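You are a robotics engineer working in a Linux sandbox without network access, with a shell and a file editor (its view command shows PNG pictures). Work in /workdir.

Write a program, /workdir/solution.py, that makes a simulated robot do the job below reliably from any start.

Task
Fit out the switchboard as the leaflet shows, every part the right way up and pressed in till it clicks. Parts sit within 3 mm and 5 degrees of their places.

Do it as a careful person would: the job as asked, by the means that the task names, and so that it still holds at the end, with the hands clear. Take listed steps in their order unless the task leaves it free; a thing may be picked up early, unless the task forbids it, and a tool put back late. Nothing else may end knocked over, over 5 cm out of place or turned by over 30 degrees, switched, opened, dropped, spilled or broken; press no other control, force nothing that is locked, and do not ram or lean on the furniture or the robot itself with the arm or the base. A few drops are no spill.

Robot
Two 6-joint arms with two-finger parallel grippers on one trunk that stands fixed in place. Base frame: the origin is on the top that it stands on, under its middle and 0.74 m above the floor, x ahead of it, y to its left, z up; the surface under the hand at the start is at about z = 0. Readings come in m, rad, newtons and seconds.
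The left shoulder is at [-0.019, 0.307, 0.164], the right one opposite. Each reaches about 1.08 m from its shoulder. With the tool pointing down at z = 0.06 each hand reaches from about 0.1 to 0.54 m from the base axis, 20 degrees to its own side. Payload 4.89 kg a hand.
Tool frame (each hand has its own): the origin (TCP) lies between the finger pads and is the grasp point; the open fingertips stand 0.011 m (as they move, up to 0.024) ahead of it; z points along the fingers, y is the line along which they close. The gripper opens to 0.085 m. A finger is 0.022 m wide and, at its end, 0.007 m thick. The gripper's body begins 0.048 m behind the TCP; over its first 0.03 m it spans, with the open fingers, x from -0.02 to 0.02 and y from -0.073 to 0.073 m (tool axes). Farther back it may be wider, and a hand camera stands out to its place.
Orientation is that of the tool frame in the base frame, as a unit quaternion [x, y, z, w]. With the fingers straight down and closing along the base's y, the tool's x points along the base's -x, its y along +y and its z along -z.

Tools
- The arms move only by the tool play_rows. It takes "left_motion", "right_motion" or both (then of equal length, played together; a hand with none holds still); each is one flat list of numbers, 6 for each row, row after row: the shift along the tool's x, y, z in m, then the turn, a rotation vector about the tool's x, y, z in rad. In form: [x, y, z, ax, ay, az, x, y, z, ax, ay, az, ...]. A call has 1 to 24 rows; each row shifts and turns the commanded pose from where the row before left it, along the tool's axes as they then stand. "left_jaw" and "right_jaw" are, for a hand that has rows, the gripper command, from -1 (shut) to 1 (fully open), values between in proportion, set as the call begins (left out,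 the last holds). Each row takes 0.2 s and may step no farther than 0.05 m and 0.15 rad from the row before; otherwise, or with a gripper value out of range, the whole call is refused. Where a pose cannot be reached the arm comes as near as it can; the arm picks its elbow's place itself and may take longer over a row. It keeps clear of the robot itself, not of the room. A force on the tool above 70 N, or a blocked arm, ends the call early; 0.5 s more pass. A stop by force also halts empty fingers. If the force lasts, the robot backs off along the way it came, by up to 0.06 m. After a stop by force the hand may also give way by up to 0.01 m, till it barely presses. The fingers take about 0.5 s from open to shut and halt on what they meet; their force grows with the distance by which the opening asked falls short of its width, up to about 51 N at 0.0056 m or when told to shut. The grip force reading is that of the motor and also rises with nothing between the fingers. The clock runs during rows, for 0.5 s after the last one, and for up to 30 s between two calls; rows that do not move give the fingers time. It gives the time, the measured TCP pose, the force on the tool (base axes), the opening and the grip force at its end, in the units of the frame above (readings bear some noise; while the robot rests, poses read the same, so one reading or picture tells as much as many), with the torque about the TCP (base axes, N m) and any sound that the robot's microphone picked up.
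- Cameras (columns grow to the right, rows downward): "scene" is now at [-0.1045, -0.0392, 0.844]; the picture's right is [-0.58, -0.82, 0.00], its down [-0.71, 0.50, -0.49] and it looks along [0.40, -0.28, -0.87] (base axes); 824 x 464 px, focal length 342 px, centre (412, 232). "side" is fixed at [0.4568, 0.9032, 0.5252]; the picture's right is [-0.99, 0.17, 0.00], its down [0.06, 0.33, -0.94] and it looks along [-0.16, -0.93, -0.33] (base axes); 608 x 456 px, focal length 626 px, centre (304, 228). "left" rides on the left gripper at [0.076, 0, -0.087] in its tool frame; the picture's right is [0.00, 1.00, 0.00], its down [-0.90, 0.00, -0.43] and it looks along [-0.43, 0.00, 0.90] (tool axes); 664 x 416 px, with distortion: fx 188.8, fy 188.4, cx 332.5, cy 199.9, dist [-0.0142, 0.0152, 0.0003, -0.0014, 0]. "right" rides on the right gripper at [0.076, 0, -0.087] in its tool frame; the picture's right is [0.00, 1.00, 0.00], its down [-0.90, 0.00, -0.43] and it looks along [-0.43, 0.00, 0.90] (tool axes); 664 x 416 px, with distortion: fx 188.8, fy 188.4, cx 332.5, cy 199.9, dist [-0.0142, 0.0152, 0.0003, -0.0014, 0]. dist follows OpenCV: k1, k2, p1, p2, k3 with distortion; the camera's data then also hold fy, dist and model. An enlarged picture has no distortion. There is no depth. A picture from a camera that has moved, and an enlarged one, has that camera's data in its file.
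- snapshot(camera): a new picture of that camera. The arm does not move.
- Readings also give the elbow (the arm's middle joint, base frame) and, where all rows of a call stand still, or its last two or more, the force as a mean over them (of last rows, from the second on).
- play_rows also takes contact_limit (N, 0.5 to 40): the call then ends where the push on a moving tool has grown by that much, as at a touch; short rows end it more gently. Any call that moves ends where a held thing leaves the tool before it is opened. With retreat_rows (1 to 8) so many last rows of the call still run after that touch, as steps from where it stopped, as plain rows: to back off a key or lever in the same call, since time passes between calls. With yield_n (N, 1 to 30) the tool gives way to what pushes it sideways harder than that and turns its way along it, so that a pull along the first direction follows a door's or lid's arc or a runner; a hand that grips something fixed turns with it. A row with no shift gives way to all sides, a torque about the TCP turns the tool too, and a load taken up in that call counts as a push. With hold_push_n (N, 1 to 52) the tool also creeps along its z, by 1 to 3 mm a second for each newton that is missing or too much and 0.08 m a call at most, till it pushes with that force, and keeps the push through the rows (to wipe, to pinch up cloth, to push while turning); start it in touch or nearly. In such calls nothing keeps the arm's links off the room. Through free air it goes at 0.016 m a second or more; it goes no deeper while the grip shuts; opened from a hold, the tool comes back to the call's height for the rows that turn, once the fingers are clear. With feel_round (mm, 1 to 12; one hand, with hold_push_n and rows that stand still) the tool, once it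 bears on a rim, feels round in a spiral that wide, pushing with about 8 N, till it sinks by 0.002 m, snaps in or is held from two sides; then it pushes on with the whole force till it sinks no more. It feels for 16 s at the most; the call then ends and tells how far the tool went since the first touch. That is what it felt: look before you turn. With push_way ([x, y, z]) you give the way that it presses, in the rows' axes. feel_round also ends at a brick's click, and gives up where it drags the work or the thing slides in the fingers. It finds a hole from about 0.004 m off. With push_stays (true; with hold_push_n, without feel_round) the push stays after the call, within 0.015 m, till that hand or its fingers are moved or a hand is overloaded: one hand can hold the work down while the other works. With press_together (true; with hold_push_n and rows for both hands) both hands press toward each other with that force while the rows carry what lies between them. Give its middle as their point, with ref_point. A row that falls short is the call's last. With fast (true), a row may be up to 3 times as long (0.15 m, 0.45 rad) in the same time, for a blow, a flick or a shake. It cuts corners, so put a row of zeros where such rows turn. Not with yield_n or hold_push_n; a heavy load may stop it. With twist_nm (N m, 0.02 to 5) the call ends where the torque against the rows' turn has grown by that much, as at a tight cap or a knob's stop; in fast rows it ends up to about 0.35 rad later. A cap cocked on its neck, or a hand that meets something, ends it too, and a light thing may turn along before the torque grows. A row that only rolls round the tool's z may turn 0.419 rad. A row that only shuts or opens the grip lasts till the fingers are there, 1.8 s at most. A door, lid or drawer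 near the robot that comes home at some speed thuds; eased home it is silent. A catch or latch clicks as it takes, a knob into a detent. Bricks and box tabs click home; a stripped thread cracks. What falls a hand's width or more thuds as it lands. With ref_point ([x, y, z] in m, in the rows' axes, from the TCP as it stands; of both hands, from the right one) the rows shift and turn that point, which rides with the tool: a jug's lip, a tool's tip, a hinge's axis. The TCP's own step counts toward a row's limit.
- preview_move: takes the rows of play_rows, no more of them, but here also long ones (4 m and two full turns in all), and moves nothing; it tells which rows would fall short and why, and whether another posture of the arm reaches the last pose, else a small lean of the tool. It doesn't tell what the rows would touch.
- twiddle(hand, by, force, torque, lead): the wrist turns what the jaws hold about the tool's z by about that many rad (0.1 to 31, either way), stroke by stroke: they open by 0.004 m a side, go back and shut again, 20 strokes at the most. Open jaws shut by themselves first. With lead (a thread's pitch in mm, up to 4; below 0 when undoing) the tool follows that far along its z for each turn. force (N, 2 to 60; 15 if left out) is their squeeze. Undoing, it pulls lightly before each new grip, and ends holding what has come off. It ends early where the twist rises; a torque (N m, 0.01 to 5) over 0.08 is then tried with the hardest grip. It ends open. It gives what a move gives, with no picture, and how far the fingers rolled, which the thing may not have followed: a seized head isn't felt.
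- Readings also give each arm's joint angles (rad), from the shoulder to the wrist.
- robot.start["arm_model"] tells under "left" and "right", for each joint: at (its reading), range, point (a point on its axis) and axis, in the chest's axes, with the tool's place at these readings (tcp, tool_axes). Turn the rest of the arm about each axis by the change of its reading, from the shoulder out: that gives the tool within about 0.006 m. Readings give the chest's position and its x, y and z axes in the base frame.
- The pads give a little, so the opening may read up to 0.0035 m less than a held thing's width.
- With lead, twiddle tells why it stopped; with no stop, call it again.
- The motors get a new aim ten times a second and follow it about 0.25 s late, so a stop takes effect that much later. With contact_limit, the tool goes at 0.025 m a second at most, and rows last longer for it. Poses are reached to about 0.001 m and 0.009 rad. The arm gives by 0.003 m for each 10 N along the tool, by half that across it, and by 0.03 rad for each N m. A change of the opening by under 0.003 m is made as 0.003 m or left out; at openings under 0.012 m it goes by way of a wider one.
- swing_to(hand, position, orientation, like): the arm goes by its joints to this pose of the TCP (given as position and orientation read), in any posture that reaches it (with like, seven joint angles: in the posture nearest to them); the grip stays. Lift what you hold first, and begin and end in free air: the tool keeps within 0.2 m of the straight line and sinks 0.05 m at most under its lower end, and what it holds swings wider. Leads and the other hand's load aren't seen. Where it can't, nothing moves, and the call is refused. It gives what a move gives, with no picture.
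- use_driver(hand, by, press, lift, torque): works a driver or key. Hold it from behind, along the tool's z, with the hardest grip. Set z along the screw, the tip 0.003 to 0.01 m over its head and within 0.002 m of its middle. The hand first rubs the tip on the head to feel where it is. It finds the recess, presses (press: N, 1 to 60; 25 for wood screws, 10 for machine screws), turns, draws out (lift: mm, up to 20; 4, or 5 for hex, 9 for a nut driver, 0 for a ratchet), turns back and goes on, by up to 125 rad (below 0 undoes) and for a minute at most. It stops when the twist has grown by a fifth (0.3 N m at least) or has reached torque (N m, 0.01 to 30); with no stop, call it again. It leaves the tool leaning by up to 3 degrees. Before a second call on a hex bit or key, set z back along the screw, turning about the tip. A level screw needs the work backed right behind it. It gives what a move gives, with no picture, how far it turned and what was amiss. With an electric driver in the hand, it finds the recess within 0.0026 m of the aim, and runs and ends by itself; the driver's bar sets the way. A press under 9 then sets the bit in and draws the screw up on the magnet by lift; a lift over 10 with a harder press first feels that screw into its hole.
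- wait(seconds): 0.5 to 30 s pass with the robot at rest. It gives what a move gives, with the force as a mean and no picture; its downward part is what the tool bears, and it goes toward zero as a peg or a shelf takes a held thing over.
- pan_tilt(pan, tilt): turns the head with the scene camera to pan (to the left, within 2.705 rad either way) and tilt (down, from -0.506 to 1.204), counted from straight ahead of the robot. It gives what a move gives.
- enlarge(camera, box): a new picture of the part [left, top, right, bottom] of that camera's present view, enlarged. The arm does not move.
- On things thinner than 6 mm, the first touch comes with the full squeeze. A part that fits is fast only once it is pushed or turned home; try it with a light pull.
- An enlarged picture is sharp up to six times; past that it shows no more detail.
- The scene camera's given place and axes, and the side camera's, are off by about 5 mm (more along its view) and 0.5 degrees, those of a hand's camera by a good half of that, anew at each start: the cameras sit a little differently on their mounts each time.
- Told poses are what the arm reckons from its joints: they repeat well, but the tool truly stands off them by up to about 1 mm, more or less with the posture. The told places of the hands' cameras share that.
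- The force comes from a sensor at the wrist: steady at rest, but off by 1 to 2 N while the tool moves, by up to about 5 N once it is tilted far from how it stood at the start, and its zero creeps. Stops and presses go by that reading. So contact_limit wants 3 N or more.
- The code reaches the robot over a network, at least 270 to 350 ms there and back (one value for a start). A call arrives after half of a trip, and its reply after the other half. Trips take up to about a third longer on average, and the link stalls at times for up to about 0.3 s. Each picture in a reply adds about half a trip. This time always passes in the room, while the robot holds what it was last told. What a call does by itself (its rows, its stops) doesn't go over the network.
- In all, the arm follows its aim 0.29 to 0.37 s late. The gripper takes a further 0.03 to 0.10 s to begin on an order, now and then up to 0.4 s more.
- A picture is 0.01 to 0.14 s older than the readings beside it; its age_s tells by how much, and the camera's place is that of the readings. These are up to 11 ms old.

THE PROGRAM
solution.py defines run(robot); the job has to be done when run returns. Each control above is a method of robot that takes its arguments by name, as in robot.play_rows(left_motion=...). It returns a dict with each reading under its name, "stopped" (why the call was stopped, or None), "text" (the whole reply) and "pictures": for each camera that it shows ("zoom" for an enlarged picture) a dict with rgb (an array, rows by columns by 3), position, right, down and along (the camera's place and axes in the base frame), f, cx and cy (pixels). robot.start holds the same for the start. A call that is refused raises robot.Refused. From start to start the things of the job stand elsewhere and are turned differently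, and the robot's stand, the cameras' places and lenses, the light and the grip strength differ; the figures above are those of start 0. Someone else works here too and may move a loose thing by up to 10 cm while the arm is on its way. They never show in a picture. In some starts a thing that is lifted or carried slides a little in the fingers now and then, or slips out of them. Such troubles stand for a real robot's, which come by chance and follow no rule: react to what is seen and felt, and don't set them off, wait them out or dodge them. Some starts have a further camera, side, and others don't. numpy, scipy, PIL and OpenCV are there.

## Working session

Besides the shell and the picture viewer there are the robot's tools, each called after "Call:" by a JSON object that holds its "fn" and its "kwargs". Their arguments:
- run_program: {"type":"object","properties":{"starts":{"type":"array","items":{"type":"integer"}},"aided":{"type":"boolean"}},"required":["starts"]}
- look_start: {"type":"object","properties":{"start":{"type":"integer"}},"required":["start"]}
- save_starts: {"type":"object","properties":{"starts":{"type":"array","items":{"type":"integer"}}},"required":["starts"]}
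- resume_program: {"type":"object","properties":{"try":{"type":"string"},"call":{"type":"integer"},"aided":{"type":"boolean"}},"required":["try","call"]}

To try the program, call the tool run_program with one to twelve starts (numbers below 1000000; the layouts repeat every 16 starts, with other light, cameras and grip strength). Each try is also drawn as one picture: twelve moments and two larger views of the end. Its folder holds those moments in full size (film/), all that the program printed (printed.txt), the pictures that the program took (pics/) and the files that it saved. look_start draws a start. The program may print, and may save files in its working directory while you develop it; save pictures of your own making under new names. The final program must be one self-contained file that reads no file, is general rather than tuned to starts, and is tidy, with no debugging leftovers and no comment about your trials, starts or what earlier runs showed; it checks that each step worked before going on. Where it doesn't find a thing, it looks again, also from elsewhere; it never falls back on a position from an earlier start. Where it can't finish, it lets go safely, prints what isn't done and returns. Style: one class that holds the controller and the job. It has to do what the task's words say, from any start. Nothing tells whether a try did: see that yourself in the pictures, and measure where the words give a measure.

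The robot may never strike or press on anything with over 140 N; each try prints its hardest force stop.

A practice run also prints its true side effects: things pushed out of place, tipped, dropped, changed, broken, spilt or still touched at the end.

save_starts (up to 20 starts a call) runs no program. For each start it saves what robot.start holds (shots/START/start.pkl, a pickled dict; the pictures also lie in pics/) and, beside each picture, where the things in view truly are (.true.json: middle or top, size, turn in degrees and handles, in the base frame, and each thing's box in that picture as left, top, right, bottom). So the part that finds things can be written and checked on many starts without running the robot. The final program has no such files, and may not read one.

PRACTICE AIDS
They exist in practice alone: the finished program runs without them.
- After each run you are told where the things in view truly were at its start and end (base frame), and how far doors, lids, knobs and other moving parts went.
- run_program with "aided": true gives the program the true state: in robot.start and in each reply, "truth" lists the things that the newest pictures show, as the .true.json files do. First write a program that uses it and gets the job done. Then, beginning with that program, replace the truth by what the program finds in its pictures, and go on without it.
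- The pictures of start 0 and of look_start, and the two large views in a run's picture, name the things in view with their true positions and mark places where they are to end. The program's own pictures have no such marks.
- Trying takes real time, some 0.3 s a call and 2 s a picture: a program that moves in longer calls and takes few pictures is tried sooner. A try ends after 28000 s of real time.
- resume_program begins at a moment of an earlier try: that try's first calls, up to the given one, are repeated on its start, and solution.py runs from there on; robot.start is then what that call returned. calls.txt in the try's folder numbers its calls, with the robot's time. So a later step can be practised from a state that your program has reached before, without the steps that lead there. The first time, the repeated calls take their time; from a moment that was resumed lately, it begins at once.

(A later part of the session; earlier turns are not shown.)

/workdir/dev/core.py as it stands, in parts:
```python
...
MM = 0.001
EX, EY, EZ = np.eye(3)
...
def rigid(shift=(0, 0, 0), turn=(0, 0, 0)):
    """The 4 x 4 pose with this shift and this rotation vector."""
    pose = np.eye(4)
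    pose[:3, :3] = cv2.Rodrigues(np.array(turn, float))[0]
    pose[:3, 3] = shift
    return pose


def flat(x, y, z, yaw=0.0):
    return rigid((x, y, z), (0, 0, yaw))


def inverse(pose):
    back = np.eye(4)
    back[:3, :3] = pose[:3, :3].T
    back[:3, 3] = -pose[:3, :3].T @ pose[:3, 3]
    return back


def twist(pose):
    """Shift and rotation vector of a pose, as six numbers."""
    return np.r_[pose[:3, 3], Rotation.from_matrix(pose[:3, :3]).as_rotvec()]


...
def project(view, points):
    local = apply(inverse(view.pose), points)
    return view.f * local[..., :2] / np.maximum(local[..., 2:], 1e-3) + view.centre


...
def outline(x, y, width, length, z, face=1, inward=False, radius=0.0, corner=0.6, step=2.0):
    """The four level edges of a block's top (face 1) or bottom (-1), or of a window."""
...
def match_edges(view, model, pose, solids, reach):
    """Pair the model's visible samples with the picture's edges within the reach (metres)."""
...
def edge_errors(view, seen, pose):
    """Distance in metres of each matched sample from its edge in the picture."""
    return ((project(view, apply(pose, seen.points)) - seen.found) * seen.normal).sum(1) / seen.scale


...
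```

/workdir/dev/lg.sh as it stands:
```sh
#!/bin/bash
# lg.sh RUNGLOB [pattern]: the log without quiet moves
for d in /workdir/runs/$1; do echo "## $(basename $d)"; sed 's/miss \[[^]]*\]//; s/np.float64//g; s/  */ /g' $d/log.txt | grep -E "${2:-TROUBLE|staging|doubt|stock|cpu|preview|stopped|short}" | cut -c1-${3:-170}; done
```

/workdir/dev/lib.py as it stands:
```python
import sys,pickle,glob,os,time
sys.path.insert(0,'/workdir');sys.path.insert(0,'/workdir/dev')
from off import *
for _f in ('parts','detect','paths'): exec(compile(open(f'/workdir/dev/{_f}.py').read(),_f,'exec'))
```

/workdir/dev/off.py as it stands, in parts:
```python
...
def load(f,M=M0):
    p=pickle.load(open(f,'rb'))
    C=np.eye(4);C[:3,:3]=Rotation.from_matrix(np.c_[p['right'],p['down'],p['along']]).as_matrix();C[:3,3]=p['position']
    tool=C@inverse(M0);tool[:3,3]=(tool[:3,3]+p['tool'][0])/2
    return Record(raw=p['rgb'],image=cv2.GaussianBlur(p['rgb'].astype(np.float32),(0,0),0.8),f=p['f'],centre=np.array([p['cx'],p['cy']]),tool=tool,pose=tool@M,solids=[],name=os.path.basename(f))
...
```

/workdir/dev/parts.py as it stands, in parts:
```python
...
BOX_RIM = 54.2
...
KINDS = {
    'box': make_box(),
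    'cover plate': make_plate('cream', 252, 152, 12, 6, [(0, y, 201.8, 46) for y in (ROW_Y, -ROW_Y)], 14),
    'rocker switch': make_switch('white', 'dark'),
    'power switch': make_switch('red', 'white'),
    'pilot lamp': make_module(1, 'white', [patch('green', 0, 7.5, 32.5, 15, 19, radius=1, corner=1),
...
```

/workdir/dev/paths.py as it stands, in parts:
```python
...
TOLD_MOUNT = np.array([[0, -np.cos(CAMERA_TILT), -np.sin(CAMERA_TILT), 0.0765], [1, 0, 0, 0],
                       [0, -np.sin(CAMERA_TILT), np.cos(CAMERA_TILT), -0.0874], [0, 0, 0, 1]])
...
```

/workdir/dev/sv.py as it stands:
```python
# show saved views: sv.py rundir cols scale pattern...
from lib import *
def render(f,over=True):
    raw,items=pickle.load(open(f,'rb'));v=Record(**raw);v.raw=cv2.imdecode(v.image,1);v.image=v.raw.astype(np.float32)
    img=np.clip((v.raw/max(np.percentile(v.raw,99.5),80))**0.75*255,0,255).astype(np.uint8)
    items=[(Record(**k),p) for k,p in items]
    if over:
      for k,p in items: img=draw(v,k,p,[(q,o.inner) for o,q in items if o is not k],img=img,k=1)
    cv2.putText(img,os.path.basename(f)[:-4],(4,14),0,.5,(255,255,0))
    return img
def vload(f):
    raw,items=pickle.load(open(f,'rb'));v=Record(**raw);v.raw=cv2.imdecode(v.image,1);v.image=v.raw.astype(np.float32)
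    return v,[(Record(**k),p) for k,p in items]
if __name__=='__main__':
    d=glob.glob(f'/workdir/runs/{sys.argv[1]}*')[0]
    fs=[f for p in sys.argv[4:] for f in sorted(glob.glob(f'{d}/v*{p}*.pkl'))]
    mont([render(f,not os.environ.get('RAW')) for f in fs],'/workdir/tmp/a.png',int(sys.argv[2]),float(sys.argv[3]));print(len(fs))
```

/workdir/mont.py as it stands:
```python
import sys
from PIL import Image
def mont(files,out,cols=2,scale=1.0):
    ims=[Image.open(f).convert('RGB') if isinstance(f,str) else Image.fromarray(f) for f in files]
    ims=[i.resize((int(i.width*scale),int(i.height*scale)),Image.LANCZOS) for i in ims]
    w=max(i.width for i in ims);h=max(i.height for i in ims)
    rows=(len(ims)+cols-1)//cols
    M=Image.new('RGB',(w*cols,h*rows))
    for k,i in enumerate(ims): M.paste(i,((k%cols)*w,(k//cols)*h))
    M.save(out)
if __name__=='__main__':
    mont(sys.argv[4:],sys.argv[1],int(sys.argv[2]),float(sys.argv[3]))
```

View /workdir/tmp/b.png

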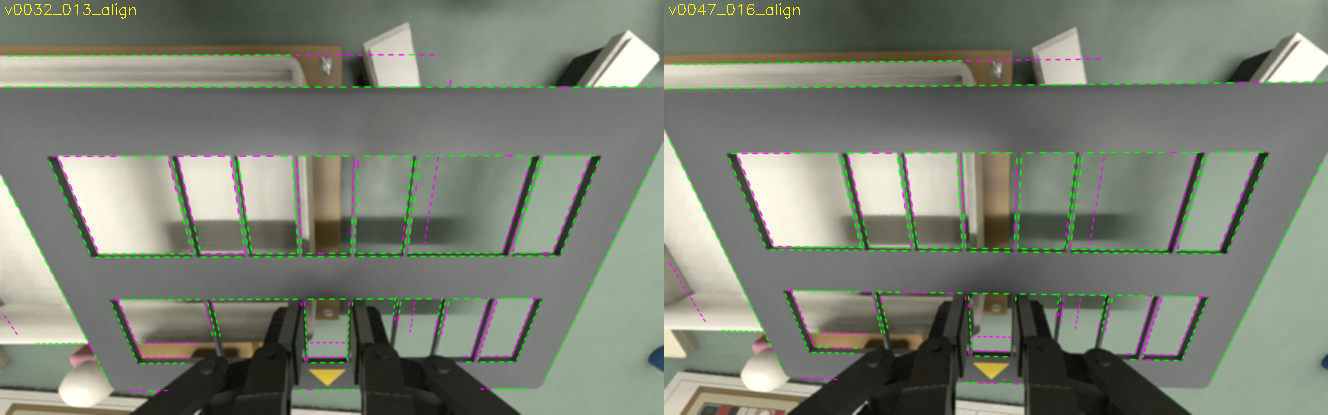

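View /workdir/tmp/a.png

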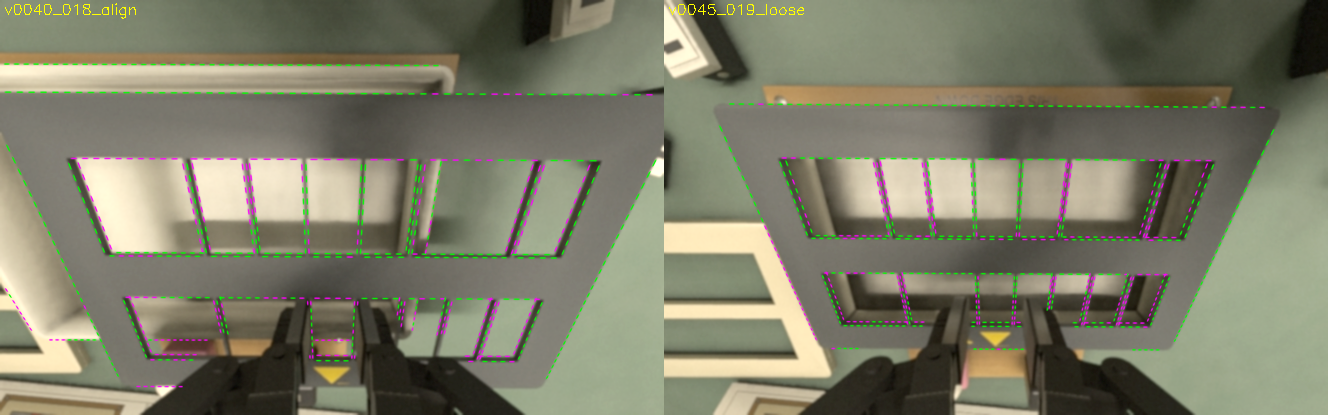

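```bash
cd /workdir/dev; ./lg.sh '026_*' 'mount' 330; python3 sv.py 026_start25 3 0.75 _box && cp ../tmp/a.png ../tmp/b.png; python3 sv.py 026_start24 3 0.75 _box
```

```text
## 026_start16
[18 34] mount [ 0.63 0.02 -0.34 -2.02 2.82 0.48 8.92 1.92 1.48 0.06 0.83] [ 0.01 0.03 0.29 -0.04 0.36 -0.05 -0.04 -0.05 -0.16 0.08 0. -0.06 -0.01 -0.47 0.07] box [ 272.53 -400.88 0.53 -0. 0. -1573.58]
## 026_start17
[18 36] mount [-1.6 -1.16 -0.88 2.59 -1.7 2.69 9.35 -1.14 -1.19 0.01 -1.96] [ 0. 0.17 -0.02 -0.01 -0.07 -0.02 0.01 -0.03 -0.61 0.04 0.05 0.17 -0.05 -0.09 0. ] box [ 273.34 -400.19 0.37 -0. -0. -1571.79]
## 026_start18
[18 34] mount [ 1.73 1.28 -4.31 -3.18 -2.25 -3.46 10.75 0.75 0.45 0.03 0.34] [-0.04 0.45 0.09 -0.01 -0.01 -0.01 -0.01 -0.07 -0.57 0.54 0.11 0.14 -0.04 -0.33 -0.13] box [ 272.88 -399.93 -0.41 0. -0. -1573.51]
## 026_start20
[18 35] mount [ 0.21 1.87 1.37 -3.98 0.26 2.02 9.38 3.57 0.24 0.1 -0.23] [-0.12 0.91 0.04 -0.02 -0. -0.12 -0.1 0.01 -0.13 0.18 -0.06 0.39 0.11 -0.01 0. ] box [ 272.56 -499.85 0.21 -0. -0. -1570.48]
## 026_start22
[18 35] mount [ 3.46 -0.42 -4.5 -1.59 4.47 0.86 10.69 -1.59 4.83 0.05 1.54] [-0.16 0.85 0.01 -0.01 -0.01 0.01 -0.03 -0.06 -0.25 0.47 0.06 0.25 0.05 -0.07 -0.04] box [ 273.27 -399.79 -0.26 0. -0. -1572.26]
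## 026_start23
[18 35] mount [ 0.09 -0.55 -1.68 -4.95 -0.11 1.09 12.44 1.4 0.09 -0.02 -0.45] [ 0.02 0.68 -0.04 -0. -0.01 -0.04 0.02 0.02 0.56 -0.05 -0.11 -0.01] box [ 272.97 -450.05 0.48 -0. -0. -1573.05]
## 026_start24
[18 34] mount [-1.09 0.26 -4.08 -5.37 3.31 -3.75 13.54 0.68 -1.12 0.04 4.96] [-0.1 1.59 0.06 -0.04 -0.01 -0.09 -0.02 -0.04 -0.43 0.1 0.03 0.62 0.06 -0.02 0.03] box [ 273.73 -500.04 -0.02 0. 0. -1573.72]
## 026_start25
[18 34] mount [ 1.84 0.59 -1.68 -2.87 3.31 2.24 7.5 1.53 3.23 0.01 -1.92] [-0.01 0.01 -0.13 -0.05 -0.01 0.04 0.87 -4.58 0.07 -4.76 7.96 -8.87] box [ 273.32 -439.58 0.18 -0. 0. -1569.11]
4
5
```

View /workdir/tmp/b.png

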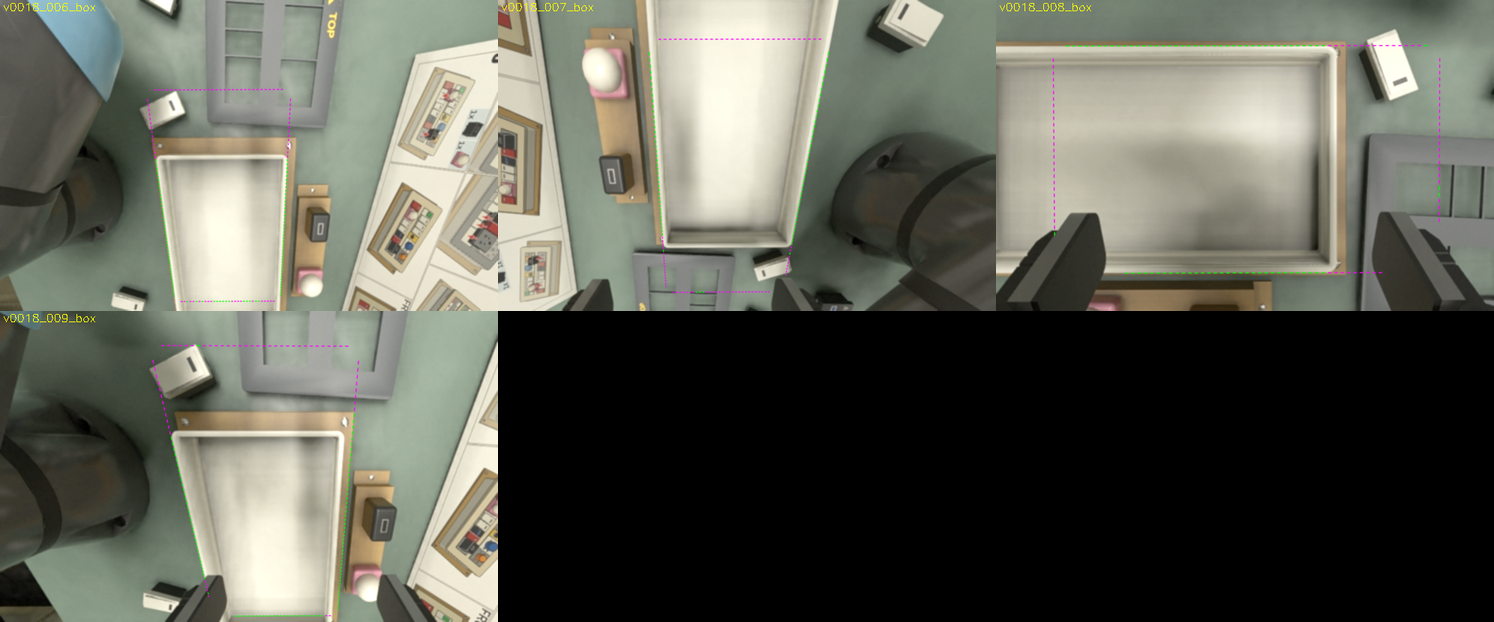

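View /workdir/tmp/a.png

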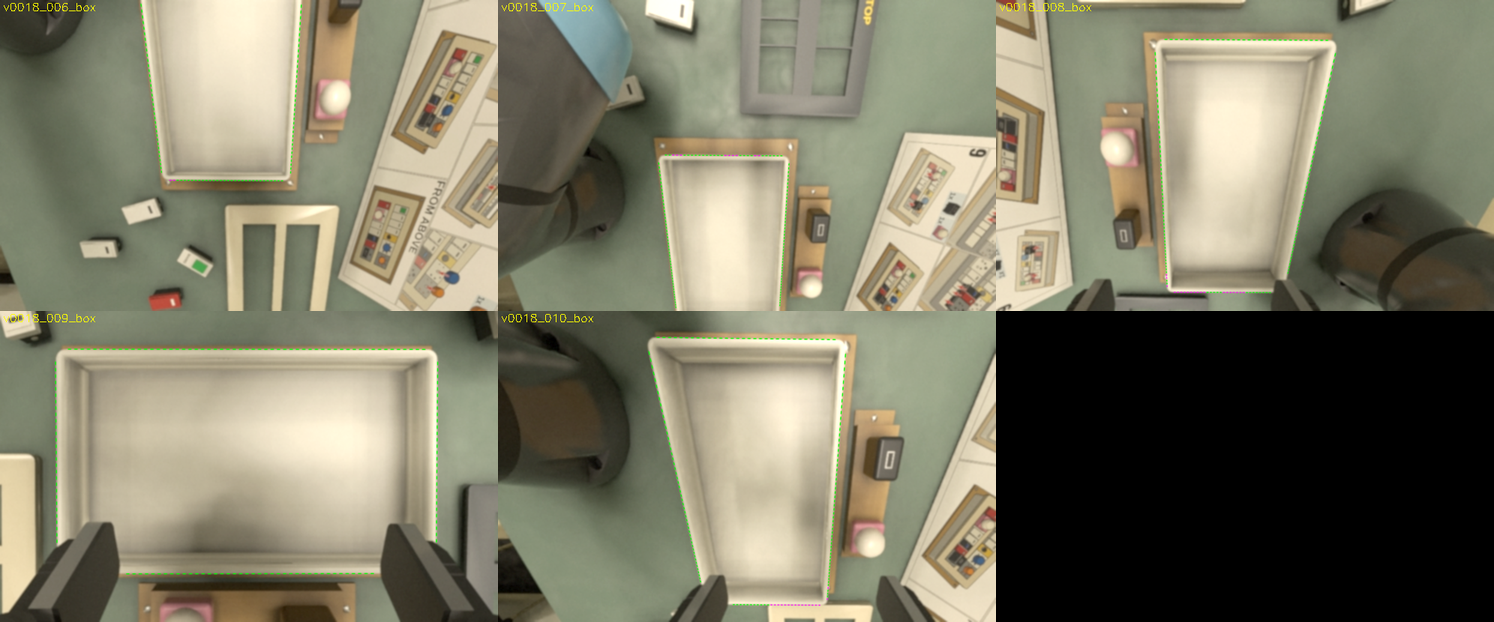

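```bash
cd /workdir/dev; cat off.py | head -90; cat > b1.py <<'E'
from sv import *
import itertools
sets=[]
for st in (16,17,18,20,22,23,24):
    d=f'/workdir/runs/026_start{st}'
    vs=[vload(f) for f in sorted(glob.glob(d+'/v*_box.pkl'))]
    views=[v for v,_ in vs]; box=vs[0][1][0][1]
    sets.append((st,views,box))
    print(st,[round(v.f,1) for v in views],[v.image.shape for v in views][:1])
pickle.dump(sets,open('/workdir/tmp/boxsets.pkl','wb'))
E
python3 b1.py; grep -h "box" ../shots/0/pics/*scene*.true.json | head -5; python3 -c "
import json;d=json.load(open('/workdir/shots/0/pics/000_scene.true.json'));print(str(d)[:900])"
```

```text
import pickle,sys,glob,os
sys.path.insert(0,'/workdir/dev');sys.path.insert(0,'/workdir')
from core import *
from mont import mont
np.set_printoptions(precision=2,suppress=True,linewidth=170)
M0=np.eye(4);M0[:3,:3]=np.c_[[0,1,0],[-np.cos(np.radians(25.5)),0,-np.sin(np.radians(25.5))],[-np.sin(np.radians(25.5)),0,np.cos(np.radians(25.5))]];M0[:3,3]=[0.0767,0,-0.087]
def load(f,M=M0):
    p=pickle.load(open(f,'rb'))
    C=np.eye(4);C[:3,:3]=Rotation.from_matrix(np.c_[p['right'],p['down'],p['along']]).as_matrix();C[:3,3]=p['position']
    tool=C@inverse(M0);tool[:3,3]=(tool[:3,3]+p['tool'][0])/2
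    return Record(raw=p['rgb'],image=cv2.GaussianBlur(p['rgb'].astype(np.float32),(0,0),0.8),f=p['f'],centre=np.array([p['cx'],p['cy']]),tool=tool,pose=tool@M,solids=[],name=os.path.basename(f))
def draw(v,model,pose,solids=(),img=None,k=2,reach=0.5):
    if img is None:
        img=cv2.resize(np.clip((v.raw/255.)**0.7*255,0,255).astype(np.uint8),None,fx=k,fy=k,interpolation=cv2.INTER_CUBIC)
    s=match_edges(v,model,pose,solids,reach*MM)
    if len(s.points):
        e=edge_errors(v,s,pose)
        for p,st,w,ee in zip(s.pixels,s.stride,s.weight,e):
            a=((p-st*0.25+0.5)*k-0.5)*16;b=((p+st*0.25+0.5)*k-0.5)*16
            cv2.line(img,tuple(a.astype(int)),tuple(b.astype(int)),(0,255,0) if w>0.2 and abs(ee)<0.25*MM else (255,0,255),1,cv2.LINE_AA,4)
    return img
I6=np.eye(6)
def planar(ext,step,aext,astep): return move_grid((I6[0],ext*MM,step*MM),(I6[1],ext*MM,step*MM),(I6[5],np.radians(aext),np.radians(astep)))
def mk(*e,inner=None): return Record(family='',edges=np.vstack(e),inner=np.array(inner if inner else [block(0,0,0,0,-99,-99)]))
def gridded(v,pose,hw,hl,ppm,tick=5,off=(0,0),gain=0.6):
    raw=Record(**vars(v));raw.image=v.raw.astype(np.float32)
    im=rectify(raw,pose@flat(off[0]*MM,off[1]*MM,0),hw*MM,hl*MM,MM/ppm)
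    im=np.ascontiguousarray((np.clip(im/max(np.percentile(im,99.5),60),0,1)**gain*255).astype(np.uint8))
    o=im.copy()
    for x in range(int(np.ceil((off[0]-hw)/tick))*tick,int(off[0]+hw)+1,tick):
        u=int(round((x-off[0]+hw)*ppm-.5));cv2.line(o,(u,0),(u,9999),(0,255,255),1)
    for y in range(int(np.ceil((off[1]-hl)/tick))*tick,int(off[1]+hl)+1,tick):
        u=int(round((hl-y+off[1])*ppm-.5));cv2.line(o,(0,u),(9999,u),(0,255,255),1)
    im=cv2.addWeighted(im,.7,o,.3,0)
    for x in range(int(np.ceil((off[0]-hw)/tick))*tick,int(off[0]+hw)+1,tick):
        if x%(2*tick)==0:cv2.putText(im,str(x),(int((x-off[0]+hw)*ppm)+1,10),0,.35,(255,0,255))
    for y in range(int(np.ceil((off[1]-hl)/tick))*tick,int(off[1]+hl)+1,tick):
        if y%(2*tick)==0:cv2.putText(im,str(y),(0,int((hl-y+off[1])*ppm)-1),0,.35,(255,0,255))
    return im
def locate(v,m,x,y,a,ext=2.5,z=0,aext=1.5):
    T=search_pose(v,m,flat(x,y,z,np.radians(a)),(),planar(ext,0.2,aext,0.25))
    return refine_pose([v],m,T,[3e-3,3e-3,2e-4,.001,.001,.02]).pose
def side(T,axis,d):
    n=np.array(axis,float);P=np.eye(4);P[:3,:3]=np.c_[np.cross(EZ,n),EZ,n];P[:3,3]=n*d*MM;return T@P
def tri(obs):
    A=np.zeros((3,3));b=np.zeros(3)
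    for v,px in obs:
        d=unit(v.pose[:3,:3]@np.r_[(np.array(px)-v.centre)/v.f,1]);P=np.eye(3)-np.outer(d,d);A+=P;b+=P@v.pose[:3,3]
    return np.linalg.solve(A,b)
def pfit(build,par,free,views,poses,groups,reaches=(1.5,1.0,0.6,0.45,0.4),solids=(),fixz=True,vs=0.25e-3):
    """joint fit of params, object poses (x,y,z,yaw) and per-view shifts. groups[i]=index of pose for view i"""
    par=dict(par);poses=list(poses);base=[v.pose.copy() for v in views];sh=np.zeros((len(views),3));p0=dict(par)
    for reach in reaches:
        m=build(**par);n=len(free)+4*len(poses)+3*len(views);H=np.zeros((n,n));g=np.zeros(n);rows=[]
        dm=[]
        for k in free:
            e=1e-6;m2=build(**{**par,k:par[k]+e})
            if m2.edges.shape!=m.edges.shape: e=-e;m2=build(**{**par,k:par[k]+e})
            dm.append((m2.edges-m.edges)/e)
        for i,v in enumerate(views):
            T=poses[groups[i]];s=match_edges(v,m,T,solids,reach*MM)
            if not len(s.points):continue
            e=edge_errors(v,s,T);S=edge_slopes(v,s,T);J=np.zeros((len(e),n))
            E=m.edges[s.keep];off=unit(s.points-E[:,:3])
            for j,d in enumerate(dm): J[:,j]=((d[s.keep,:3]+d[s.keep,12:13]*off)*S[:,:3]).sum(1)
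            k=len(free)+4*groups[i];J[:,k:k+4]=S[:,[0,1,2,5]]
            k=len(free)+4*len(poses)+3*i;J[:,k:k+3]=-S[:,:3]@T[:3,:3].T
            rows.append((J,e,s.weight,np.maximum(.3*reach*MM,.4/s.scale)))
        J,e,w,gr=[np.concatenate(x) for x in zip(*rows)]
        pr=np.r_[np.full(len(free),1/2.**2),np.tile([1e4,1e4,1/(3e-4 if fixz else 3e-3)**2,1e2],len(poses)),np.full(3*len(views),1/vs**2)]
        x0=np.r_[[par[k]-p0[k] for k in free],np.zeros(4*len(poses)),sh.ravel()];x=np.zeros(n)
        for it in range(8):
            W=w/(1+((e+J@x)/gr)**2)/(3*gr)**2;H=J.T*W@J+np.diag(pr)
            x=np.linalg.solve(H,-J.T@(W*e)-pr*x0)
        for j,k in enumerate(free):par[k]+=x[j]
        for j in range(len(poses)):
            d=x[len(free)+4*j:][:4];poses[j]=poses[j]@flat(*d)
        sh+=x[len(free)+4*len(poses):].reshape(-1,3)
        for v,b,d in zip(views,base,sh):v.pose=rigid(d)@b
    sd=np.sqrt(np.diag(np.linalg.inv(H)))
    print('  '.join(f'{k}={par[k]:.2f}({sd[j]:.2f})' for j,k in enumerate(free)),'| inl',round(float((w*(np.abs(e+J@x)<2*gr)).mean()),2),'shift sd',sh.std(0)*1e3,[(T[:3,3]*1e3,round(np.degrees(yaw_of(T)),2)) for T in poses])
    return par,poses
16 [np.float64(378.8), np.float64(378.8), np.float64(312.3), np.float64(523.0), np.float64(296.1)] [(415, 664, 3)]
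17 [np.float64(379.0), np.float64(379.0), np.float64(312.4), np.float64(529.8), np.float64(296.2)] [(415, 664, 3)]
18 [np.float64(379.5), np.float64(379.5), np.float64(312.8), np.float64(530.5), np.float64(296.7)] [(415, 664, 3)]
20 [np.float64(379.0), np.float64(379.0), np.float64(312.4), np.float64(529.8), np.float64(296.3)] [(415, 664, 3)]
22 [np.float64(379.5), np.float64(379.5), np.float64(312.8), np.float64(530.5), np.float64(296.6)] [(415, 664, 3)]
23 [np.float64(380.2), np.float64(313.3), np.float64(531.4), np.float64(297.2)] [(415, 664, 3)]
24 [np.float64(380.6), np.float64(380.6), np.float64(313.7), np.float64(525.4), np.float64(297.5)] [(415, 664, 3)]
{"time_s": 0.0, "things": [{"name": "grid frame", "centre": [0.339, -0.131, 0.007], "size": [0.24, 0.14, 0.014], "yaw": -87.0, "tilt": 0, "foot_top_z": [0.0, 0.014], "box": [293, 213, 395, 298]}, {"name": "pilot lamp module", "centre": [0.121, -0.626, 0.016], "size": [0.022, 0.045, 0.032], "yaw": -66.0, "tilt": 0, "foot_top_z": [0.0, 0.033], "box": [526, 210, 543, 226]}, {"name": "rocker switch module", "centre": [0.213, -0.243, 0.017], "size": [0.022, 0.045, 0.034], "yaw": -90.0, "tilt": 0, "foot_top_z": [0.0, 0.034], "box": [397, 255, 413, 274]}, {"name": "rocker switch module", "centre": [0.221, -0.738, 0.017], "size": [0.022, 0.045, 0.034], "yaw": -107.0, "tilt": 0, "foot_top_z": [0.0, 0.034], "box": [528, 169, 543, 186]}, {"name": "rocker switch module", "centre": [0.141, -0.127, 0.017], "size": [0.022, 0.045, 0.034], "yaw": -95.0, "tilt": 0, "foot_top_z": [0.0, 0.034], "box": [374, 300, 391, 321]}, {"name": "bell push module", "centre": [0.139, -0.085, 0.017], "size": [0.022, 0.045, 0.034], "yaw": -80.0, "tilt": 0, "foot_top_z": [0.0, 0.034], "box": [359, 311, 378, 331]}, {"name": "fan regulator module", "centre":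 [0.121, -0.007, 0.02], "size": [0.044, 0.045, 0.04], "yaw": -86.0, "tilt": 0, "foot_top_z": [0.0, 0.04], "box": [330, 332, 357, 360]}, {"name": "dimmer module", "centre": [0.167, 0.064, 0.02], "size": [0.044, 0.045, 0.04], "yaw": -90.0, "tilt": 0, "foot_top_z": [0.0, 0.04], "box": [294, 334, 321, 362]}, {"name": "power switch module", "centre": [0.202, -0.82, 0.017], "size": [0.022, 0.045, 0.034], "yaw": -76.0, "tilt": 0, "foot_top_z": [0.0, 0.034], "box": [550, 162, 568, 177]}, {"name": "socket module", "centre": [0.141, -0.744, 0.015], "size": [0.044, 0.045, 0.03], "yaw": -120.0, "tilt": 0, "foot_top_z": [0.0, 0.03], "box": [546, 185, 567, 203]}, {"name": "rocker switch module", "centre": [0.197, -0.628, 0.017], "size": [0.022, 0.045, 0.034], "yaw": -63.0, "tilt": 0, "foot_top_z": [0.0, 0.034], "box": [506, 192, 524, 207]}, {"name": "rocker switch module", "centre": [0.205, -0.089, 0.017], "size": [0.022, 0.045, 0.034], "yaw": -114.0, "tilt": 0, "foot_top_z": [0.0, 0.034], "box": [350, 289, 361, 309]}, {"name": "charging port module", "centre": [0.138, -0.194, 0.015], "size": [0.022, 0.045, 0.03], "yaw": -74.0, "tilt": 0, "foot_top_z": [0.0, 0.03], "box": [396, 287, 415, 306]}, {"name": "power switch module", "centre": [0.188, -0.684, 0.017], "size": [0.022, 0.045, 0.034], "yaw": -95.0, "tilt": 0, "foot_top_z": [0.0, 0.034], "box": [522, 184, 539, 202]}, {"name": "socket module", "centre": [0.283, -0.899, 0.015], "size": [0.044, 0.045, 0.03], "yaw": -123.0, "tilt": 0, "foot_top_z": [0.0, 0.03], "box": [549, 143, 566, 151]}, {"name": "cover plate", "centre": [0.344, -0.688, 0.006], "size": [0.252, 0.152, 0.012], "yaw": -91.0, "tilt": 0, "foot_top_z": [0.0, 0.012], "box": [487, 152, 540, 188]}]}
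{'time_s': 0.0, 'things': [{'name': 'grid frame', 'centre': [0.339, -0.131, 0.007], 'size': [0.24, 0.14, 0.014], 'yaw': -87.0, 'tilt': 0, 'foot_top_z': [0.0, 0.014], 'box': [293, 213, 395, 298]}, {'name': 'pilot lamp module', 'centre': [0.121, -0.626, 0.016], 'size': [0.022, 0.045, 0.032], 'yaw': -66.0, 'tilt': 0, 'foot_top_z': [0.0, 0.033], 'box': [526, 210, 543, 226]}, {'name': 'rocker switch module', 'centre': [0.213, -0.243, 0.017], 'size': [0.022, 0.045, 0.034], 'yaw': -90.0, 'tilt': 0, 'foot_top_z': [0.0, 0.034], 'box': [397, 255, 413, 274]}, {'name': 'rocker switch module', 'centre': [0.221, -0.738, 0.017], 'size': [0.022, 0.045, 0.034], 'yaw': -107.0, 'tilt': 0, 'foot_top_z': [0.0, 0.034], 'box': [528, 169, 543, 186]}, {'name': 'rocker switch module', 'centre': [0.141, -0.127, 0.017], 'size': [0.022, 0.045, 0.034], 'yaw': -95.0, 'tilt': 0, 'foot_top_z': [0.0, 0.034], 'box': [374,
```

```bash
cd /workdir/dev; cat > b2.py <<'E'
from sv import *
sets=pickle.load(open('/workdir/tmp/boxsets.pkl','rb'))
def model(W,L,Z,r=0.9):
    rim=outline(0,0,244,144,BOX_RIM,radius=r,corner=7,step=4)
    rim[:,:3]+=rim[:,9:12]*np.array([W-244,L-144,0])/2*MM; rim[:,2]+=(Z-BOX_RIM)*MM
    return Record(family='box',edges=rim,inner=KINDS['box'].inner)
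for free_f in (0,):
  for st,views,box in sets:
    for v in views: v.pose=v.tool@TOLD_MOUNT if False else v.pose
    mount=inverse(views[0].tool)@views[0].pose
    # told focal from picture data
    calls=open(f'/workdir/runs/026_start{st}/log.txt').read()
    import re
    m=re.search(r'mount \[([^\]]*)\]',calls); sc=float(m.group(1).split()[6])*1e-3
    focals=[v.f/(1+sc) for v in views]
    k0=model(244,144,BOX_RIM)
    matches=[(v,match_edges(v,k0,box,(),0.8*MM)) for v in views]
    spread=np.r_[[2.5*MM]*3,[0.006]*3,0.02,0.02,0.1*MM,0.05,3*MM,3*MM,1e-5,[0.35*MM]*3*len(views)]
    def res(s):
        out=[s/spread]
        pose=box@flat(0,0,-box[2,3])@flat(*s[6:10])
        for (v,seen),f,sl in zip(matches,focals,s[13:].reshape(-1,3)):
            v.pose=rigid(sl)@v.tool@TOLD_MOUNT@rigid(s[:3],s[3:6]);v.f=f
            side=k0.edges[seen.keep,9:12]
            q=Record(**vars(seen));q.points=seen.points+side*np.array([s[10],s[11],0])/2+EZ*s[12]
            out.append(edge_errors(v,q,pose)*seen.scale*np.sqrt(seen.weight))
        return np.concatenate(out)
    r=least_squares(res,np.zeros(len(spread)),loss='cauchy',f_scale=0.7,x_scale=spread)
    s=r.x
    print(st,'mount',s[:6]*1e3,'box',twist(box@flat(*s[6:10]))[[0,1,5]]*1e3,'dW dL dZ',s[10:13]*1e3,'slack',np.abs(s[13:]).max()*1e3,round(r.cost,1))
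E
python3 b2.py
```

```text
16 mount [ 0.69  0.39  1.01 -0.83  2.93  0.11] box [  272.42  -400.68 -1573.24] dW dL dZ [ 1.14  0.86 -0.  ] slack 0.33839516955838034 10.9
17 mount [-1.52 -0.61 -0.09  4.13 -1.79  2.41] box [  273.16  -400.03 -1571.58] dW dL dZ [ 1.64  1.16 -0.  ] slack 0.5281000426925907 12.1
18 mount [ 1.76  2.27 -3.71 -1.11 -2.24 -3.61] box [  272.69  -399.8  -1573.41] dW dL dZ [ 1.41  1.11 -0.  ] slack 0.4434895690815603 11.8
20 mount [ 0.18  2.39  2.73 -1.98  0.38  1.91] box [  272.44  -499.83 -1570.33] dW dL dZ [0.8  0.65 0.  ] slack 0.5303861360684489 7.6
22 mount [ 3.57  0.5  -4.12  0.73  4.29  0.51] box [  273.06  -399.78 -1572.03] dW dL dZ [ 1.6   1.27 -0.  ] slack 0.19172661182828146 11.2
23 mount [ 0.08  0.23 -0.09 -1.7  -0.11  1.17] box [  272.73  -450.07 -1573.13] dW dL dZ [ 1.44  1.15 -0.  ] slack 0.2133381510944791 6.4
24 mount [-1.13  1.12 -1.98 -1.8   3.33 -3.57] box [  273.55  -500.08 -1573.87] dW dL dZ [ 0.96  0.86 -0.  ] slack 0.7743778145816589 14.2
```

```bash
cd /workdir/dev; sed 's/np.float64//g; s/  */ /g' ../runs/026_start20/log.txt | awk '/== 15/{c++} c>=1' | head -44 | cut -c1-190; ./lg.sh '026_*' 'loose|== 15|== 16|== 0|== 1 ' 150 | grep -A2 -E "== 15|== 0 " | grep -E "loose" | head -30
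```

```text
[382 657] == 15 cover plate
[385 661] play 14 {'right_jaw': -0.45882352941176474} miss [-0.1 -0.7 -0.22 -5.76 2.62 2.62] F [-0.5, 0.2, -0.8] open 0.0229 
[386 661] pick cover plate (0, 0, 0) [ 2.25 -0.59 -0.65 -0. 0. -0.81] 0.88 0.87
[387 665] play 2 {'contact_limit': 8} miss [ 0.35 0.09 -0.27 -4.29 1.26 1.81] F [0.2, 0.6, -0.3] open 0.0229 
[388 666] play 1 {'right_jaw': -1.0} miss [ 0.26 -0.02 -0.17 -4.39 4.09 1.81] F [-0.6, 0.5, 0.1] open 0.0132 
[389 668] play 2 {} miss [-0.24 -0.05 -0.47 -4.39 4.09 1.81] F [0.1, 0.6, -2.0] open 0.0132 
[390 668] held [-0.36 -0.02 0.29 0.56 6.22 1.23] 0.96 256
[391 669] play 1 {} miss [-0.33 -0.19 0.53 -4.39 4.09 1.81] F [-0.4, 0.2, -1.8] open 0.0132 
[392 671] play 4 {} miss [-0.12 -0.11 -0.23 -2.26 2.27 -2.34] F [-0.2, 0.2, -1.9] open 0.0132 
[393 671] held [-0.35 -0.06 0.41 1.55 7.83 0.91] 0.92 255
[394 673] play 1 {} miss [-0.07 -0.43 0.09 -1.27 0.65 -2.01] F [-0.1, 0.1, -2.0] open 0.0132 
[395 685] play 7 {'contact_limit': 6} miss [-0.33 -0.53 1.08 0.15 4.9 -3.41] F [-0.6, -1.3, -3.4] open 0.0137 
[396 685] held [ -0.13 0.34 -0.09 32.21 -13.9 0.67] 0.87 234
[396 685] anchor [ 0.29 1.56 -0.29] [-0.03 0.83 -1.42] 0.7 504
[396 685] at [ -1.28 1.08 26.28 32.39 -24.11 1.11]
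[397 687] play 2 {} miss [-0.66 -0.95 -0.14 -1.69 5.33 5.4 ] F [0.3, -0.4, -2.8] open 0.0137 
[398 687] held [ 0.1 0.57 -0.78 57.71 -41.68 -1.98] 0.9 257
[398 687] anchor [-0.14 0.3 -0.25] [-0.17 1.13 -1.67] 0.7 508
[398 687] at [ -0.44 0.89 27.2 23.96 -31.62 -9.77]
[399 690] play 2 {} miss [ 0.28 0.54 0.39 1.43 7.34 13.8 ] F [2.4, 0.6, -3.6] open 0.0137 
[400 690] held [ 0.38 0.79 -1.53 70.2 -70.49 -3.63] 0.91 235
[400 690] anchor [0.14 0.02 0.11] [-0.03 1.15 -1.57] 0.71 506
[400 690] at [ 0.72 -0.1 27.06 15.62 -35.28 -14.81]
[401 692] play 2 {} miss [-0.13 -1.07 -0.13 -2.11 -4.27 -6.03] F [1.2, 0.7, -3.8] open 0.0137 
[402 692] held [ 0.9 1.02 -2.9 76.98 -117.72 -5.81] 0.89 238
[402 692] anchor [-0.2 0.12 -0.05] [-0.23 1.27 -1.61] 0.69 521
[402 692] at [ 0.03 0.57 26.77 6.92 -41.68 4.71]
[403 694] play 2 {} miss [ 0.69 -0.37 -0.17 -0.9 3.11 -0.78] F [2.4, -0.4, -3.8] open 0.0137 
[404 694] held [ 1.52 0.99 -4.31 73.24 -169.46 -5.44] 0.92 241
[404 694] anchor [-0.04 0.03 0.16] [-0.27 1.3 -1.46] 0.72 536
[404 694] at [ 1.12 -0.11 26.73 -4.95 -53.97 2.43]
[405 696] play 2 {} miss [-0.18 0.02 0.08 -1.09 -0.21 -8.34] F [2.1, -0.9, -3.5] open 0.0137 
[406 696] held [ 2.4 1.04 -5.99 74.29 -232.45 -5.29] 0.87 243
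[406 696] anchor [0.05 0.14 0.14] [-0.22 1.44 -1.32] 0.71 563
[406 696] at [ 0.12 -0.56 26.44 2.61 -60.54 9.98]
[407 699] play 2 {} miss [-0.69 -0.51 0.59 -4.57 -3.92 -8.21] F [-0.6, 0.8, -3.2] open 0.0137 
[408 699] doubt 0.26
[409 700] play 1 {} miss [ -0.04 0.01 -0.18 -6.53 -2.53 -12.22] F [0.0, -1.2, -3.7] open 0.0137 
[411 702] play 1 {} miss [ 0.36 -0.37 -0.13 -0.29 -13.41 2.67] F [0.4, 1.3, -0.2] open 0.0137 
[412 702] held [ 5.24 0.61 -10.09 43.91 -392.39 2.19] 0.75 505
[412 702] anchor [-0.1 -0.07 0.09] [-0.32 1.37 -1.23] 0.68 602
[412 702] at [ 0.95 -0.82 24.29 -27.9 -139.84 26.2 ]
[413 705] play 3 {} miss [-0.33 -0.31 0.81 -5.7 18.19 1.08] F [0.3, 0.7, -2.3] open 0.0137 
[414 705] doubt 0.3
[39 84] loose [-0.3 -0.01 0.82 -1.51 0.56 0.16] [(0.84), (0.52), (0.37)] 0.07602641356043223
[395 680] loose [-0.3 -0.01 0.61 -3.02 9.07 2.02] [(0.7), (0.7), (0.51)] 0.44
[49 99] loose [ 0.1 -0.07 0.68 -0.22 2.67 -2.19] [(0.78), (0.5), (0.35)] 0.08733903269442549
[37 85] loose [ 0.09 0.25 0.85 -1.26 3.32 1.78] [(0.77), (0.49), (0.34)] 0.07625430682136367
[374 664] loose [ -0.5 0.34 1.14 -12.63 12.91 -0.55] [(0.77), (0.76), (0.45)] 0.38
[45 92] loose [ 0.29 0.45 0.8 -0.52 1.35 0.29] [(0.77), (0.49), (0.37)] 0.06111495132007558
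[429 723] loose [ 0.06 -0.65 6.55 28.7 -11.81 -2.55] [(0.41), (0.46), (0.47)] 0.55
[438 739] loose [ -3.66 0.2 4.45 2.39 -30.14 -5.58] [(0.66), (0.9), (0.73)] 0.47
[37 83] loose [ 0.06 0.07 0.96 1.17 2.44 -1.54] [(0.8), (0.5), (0.48)] 0.08858388376204554
[382 663] loose [ 0.25 -0.49 2.41 -0.69 10.23 0.3 ] [(0.72), (0.73), (0.72)] 0.41
[39 88] loose [ 0.16 -0.12 0.31 -0.17 1.29 -1.18] [(0.76), (0.48), (0.4)] 0.06364870874432163
[45 90] loose [ 0.72 -1.47 4.36 -66.76 1.22 -3.07] [(0.77), (0.49), (0.48)] 0.05625155653527129
```

```bash
cd /workdir/dev; python3 sv.py 026_start20 2 0.9 0396_ 0404_; ls ../runs/026_start20/film; sed -n '393,398p' ../runs/026_start20/calls.txt | cut -c1-200
```

```text
2
00_0s.png
01_27s.png
02_82s.png
03_105s.png
04_135s.png
05_193s.png
06_243s.png
07_340s.png
08_419s.png
09_527s.png
10_722s.png
11_783s.png
393 671.4 s enlarge
394 672.8 s play_rows
395 685.0 s play_rows
396 685.4 s enlarge
397 687.2 s play_rows
398 687.6 s enlarge
```

View /workdir/tmp/a.png

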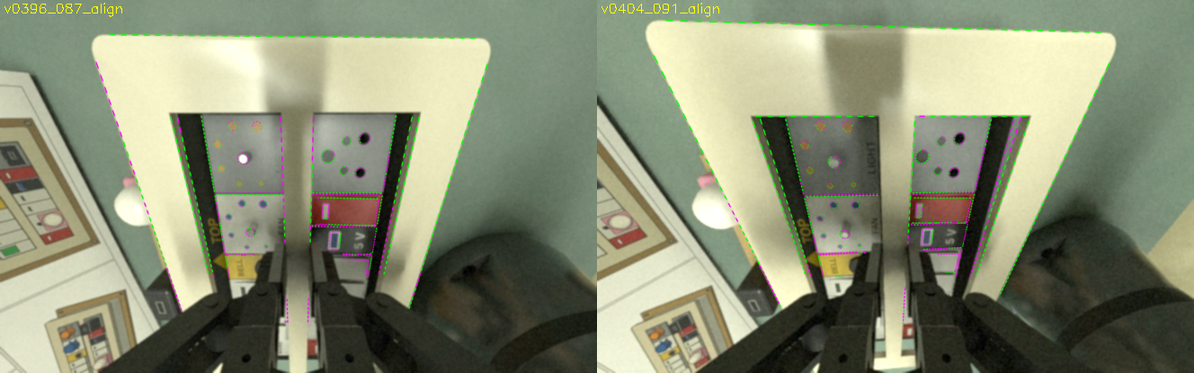

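View /workdir/runs/026_start20/film.png

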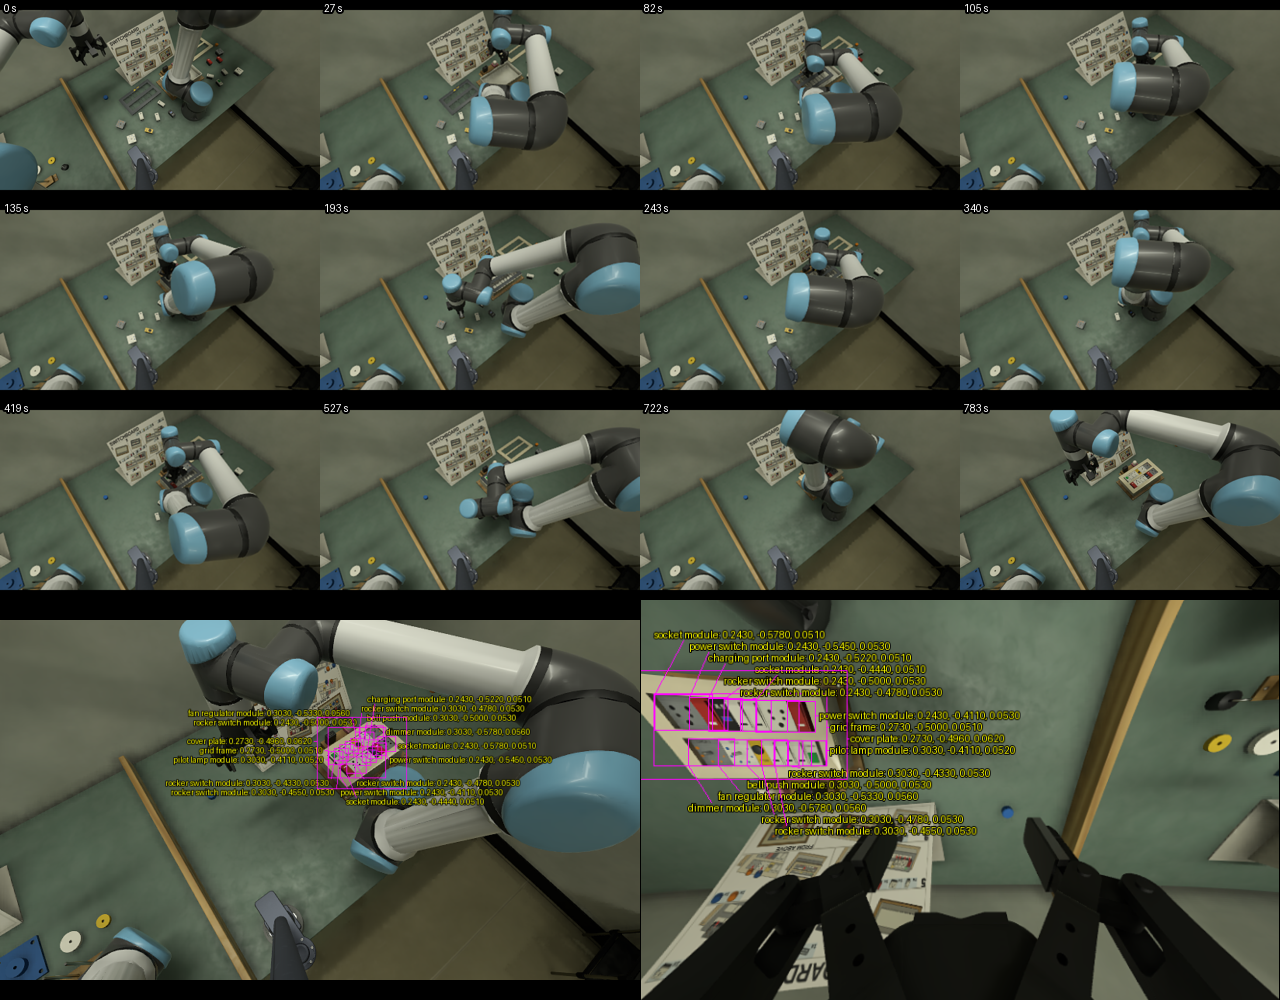

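```bash
cd /workdir/dev; cat > b3.py <<'E'
from sv import *
import json
st=pickle.load(open('/workdir/shots/0/start.pkl','rb'))
for j in st['arm_model']['right']['joints'] if isinstance(st['arm_model']['right'],dict) and 'joints' in st['arm_model']['right'] else [st['arm_model']['right']]: print(j)
p=st['pictures']['side'];print({k:v for k,v in p.items() if k!='rgb'})
C=np.eye(4);C[:3,:3]=np.c_[p['right'],p['down'],p['along']];C[:3,3]=p['position']
v=Record(pose=C,f=p['f'],centre=np.array([p['cx'],p['cy']]))
print(project(v,np.array([[0.06,-0.42,0],[0.06,-0.42,0.163]])))
im=cv2.cvtColor(p['rgb'],cv2.COLOR_RGB2BGR)
cv2.imwrite('/workdir/tmp/a.png',cv2.resize(im[100:300,280:540],None,fx=4,fy=4,interpolation=cv2.INTER_CUBIC))
E
python3 b3.py
```

```text
{'at': [-1.64148, -0.2693, 0.0, 1.87047, 1.60204, 1.57062, -1.64113], 'range': [[-2.96706, 2.96706], [-1.65806, 1.95477], [0.0, 0.0], [0.03491, 2.86234], [-1.15192, 4.76475], [-2.96706, 2.96706], [-3.05433, 3.05433]], 'point': [[0.06, -0.42, 0.0], [0.1977, -0.4298, 0.0], [0.1977, -0.4298, 0.0], [0.075, -0.3077, 0.4097], [0.0473, -0.6986, 0.3978], [0.174, -0.7075, 0.3978], [0.1669, -0.8074, 0.2978]], 'axis': [[0.0, 0.0, 1.0], [0.9975, -0.0707, 0.0], [0.0, 0.0, 0.0], [0.9975, -0.0707, 0.0], [-0.9975, 0.0707, 0.0], [0.0707, 0.9975, -0.0008], [0.0002, -0.0008, -1.0]], 'slides': [False, False, False, False, False, False, False], 'tcp': [0.1669, -0.8075, 0.1558], 'tool_axes': [[-1.0, 0.0005, -0.0002], [0.0005, 1.0, -0.0008], [0.0002, -0.0008, -1.0]]}
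{'position': array([0.46, 0.9 , 0.53]), 'right': array([-0.99,  0.17,  0.  ]), 'down': array([ 0.06,  0.33, -0.94]), 'along': array([-0.16, -0.93, -0.33]), 'f': 626.4, 'cx': 304.0, 'cy': 228.0, 'age_s': 0.021}
[[375.41 243.48]
 [378.16 175.99]]
```

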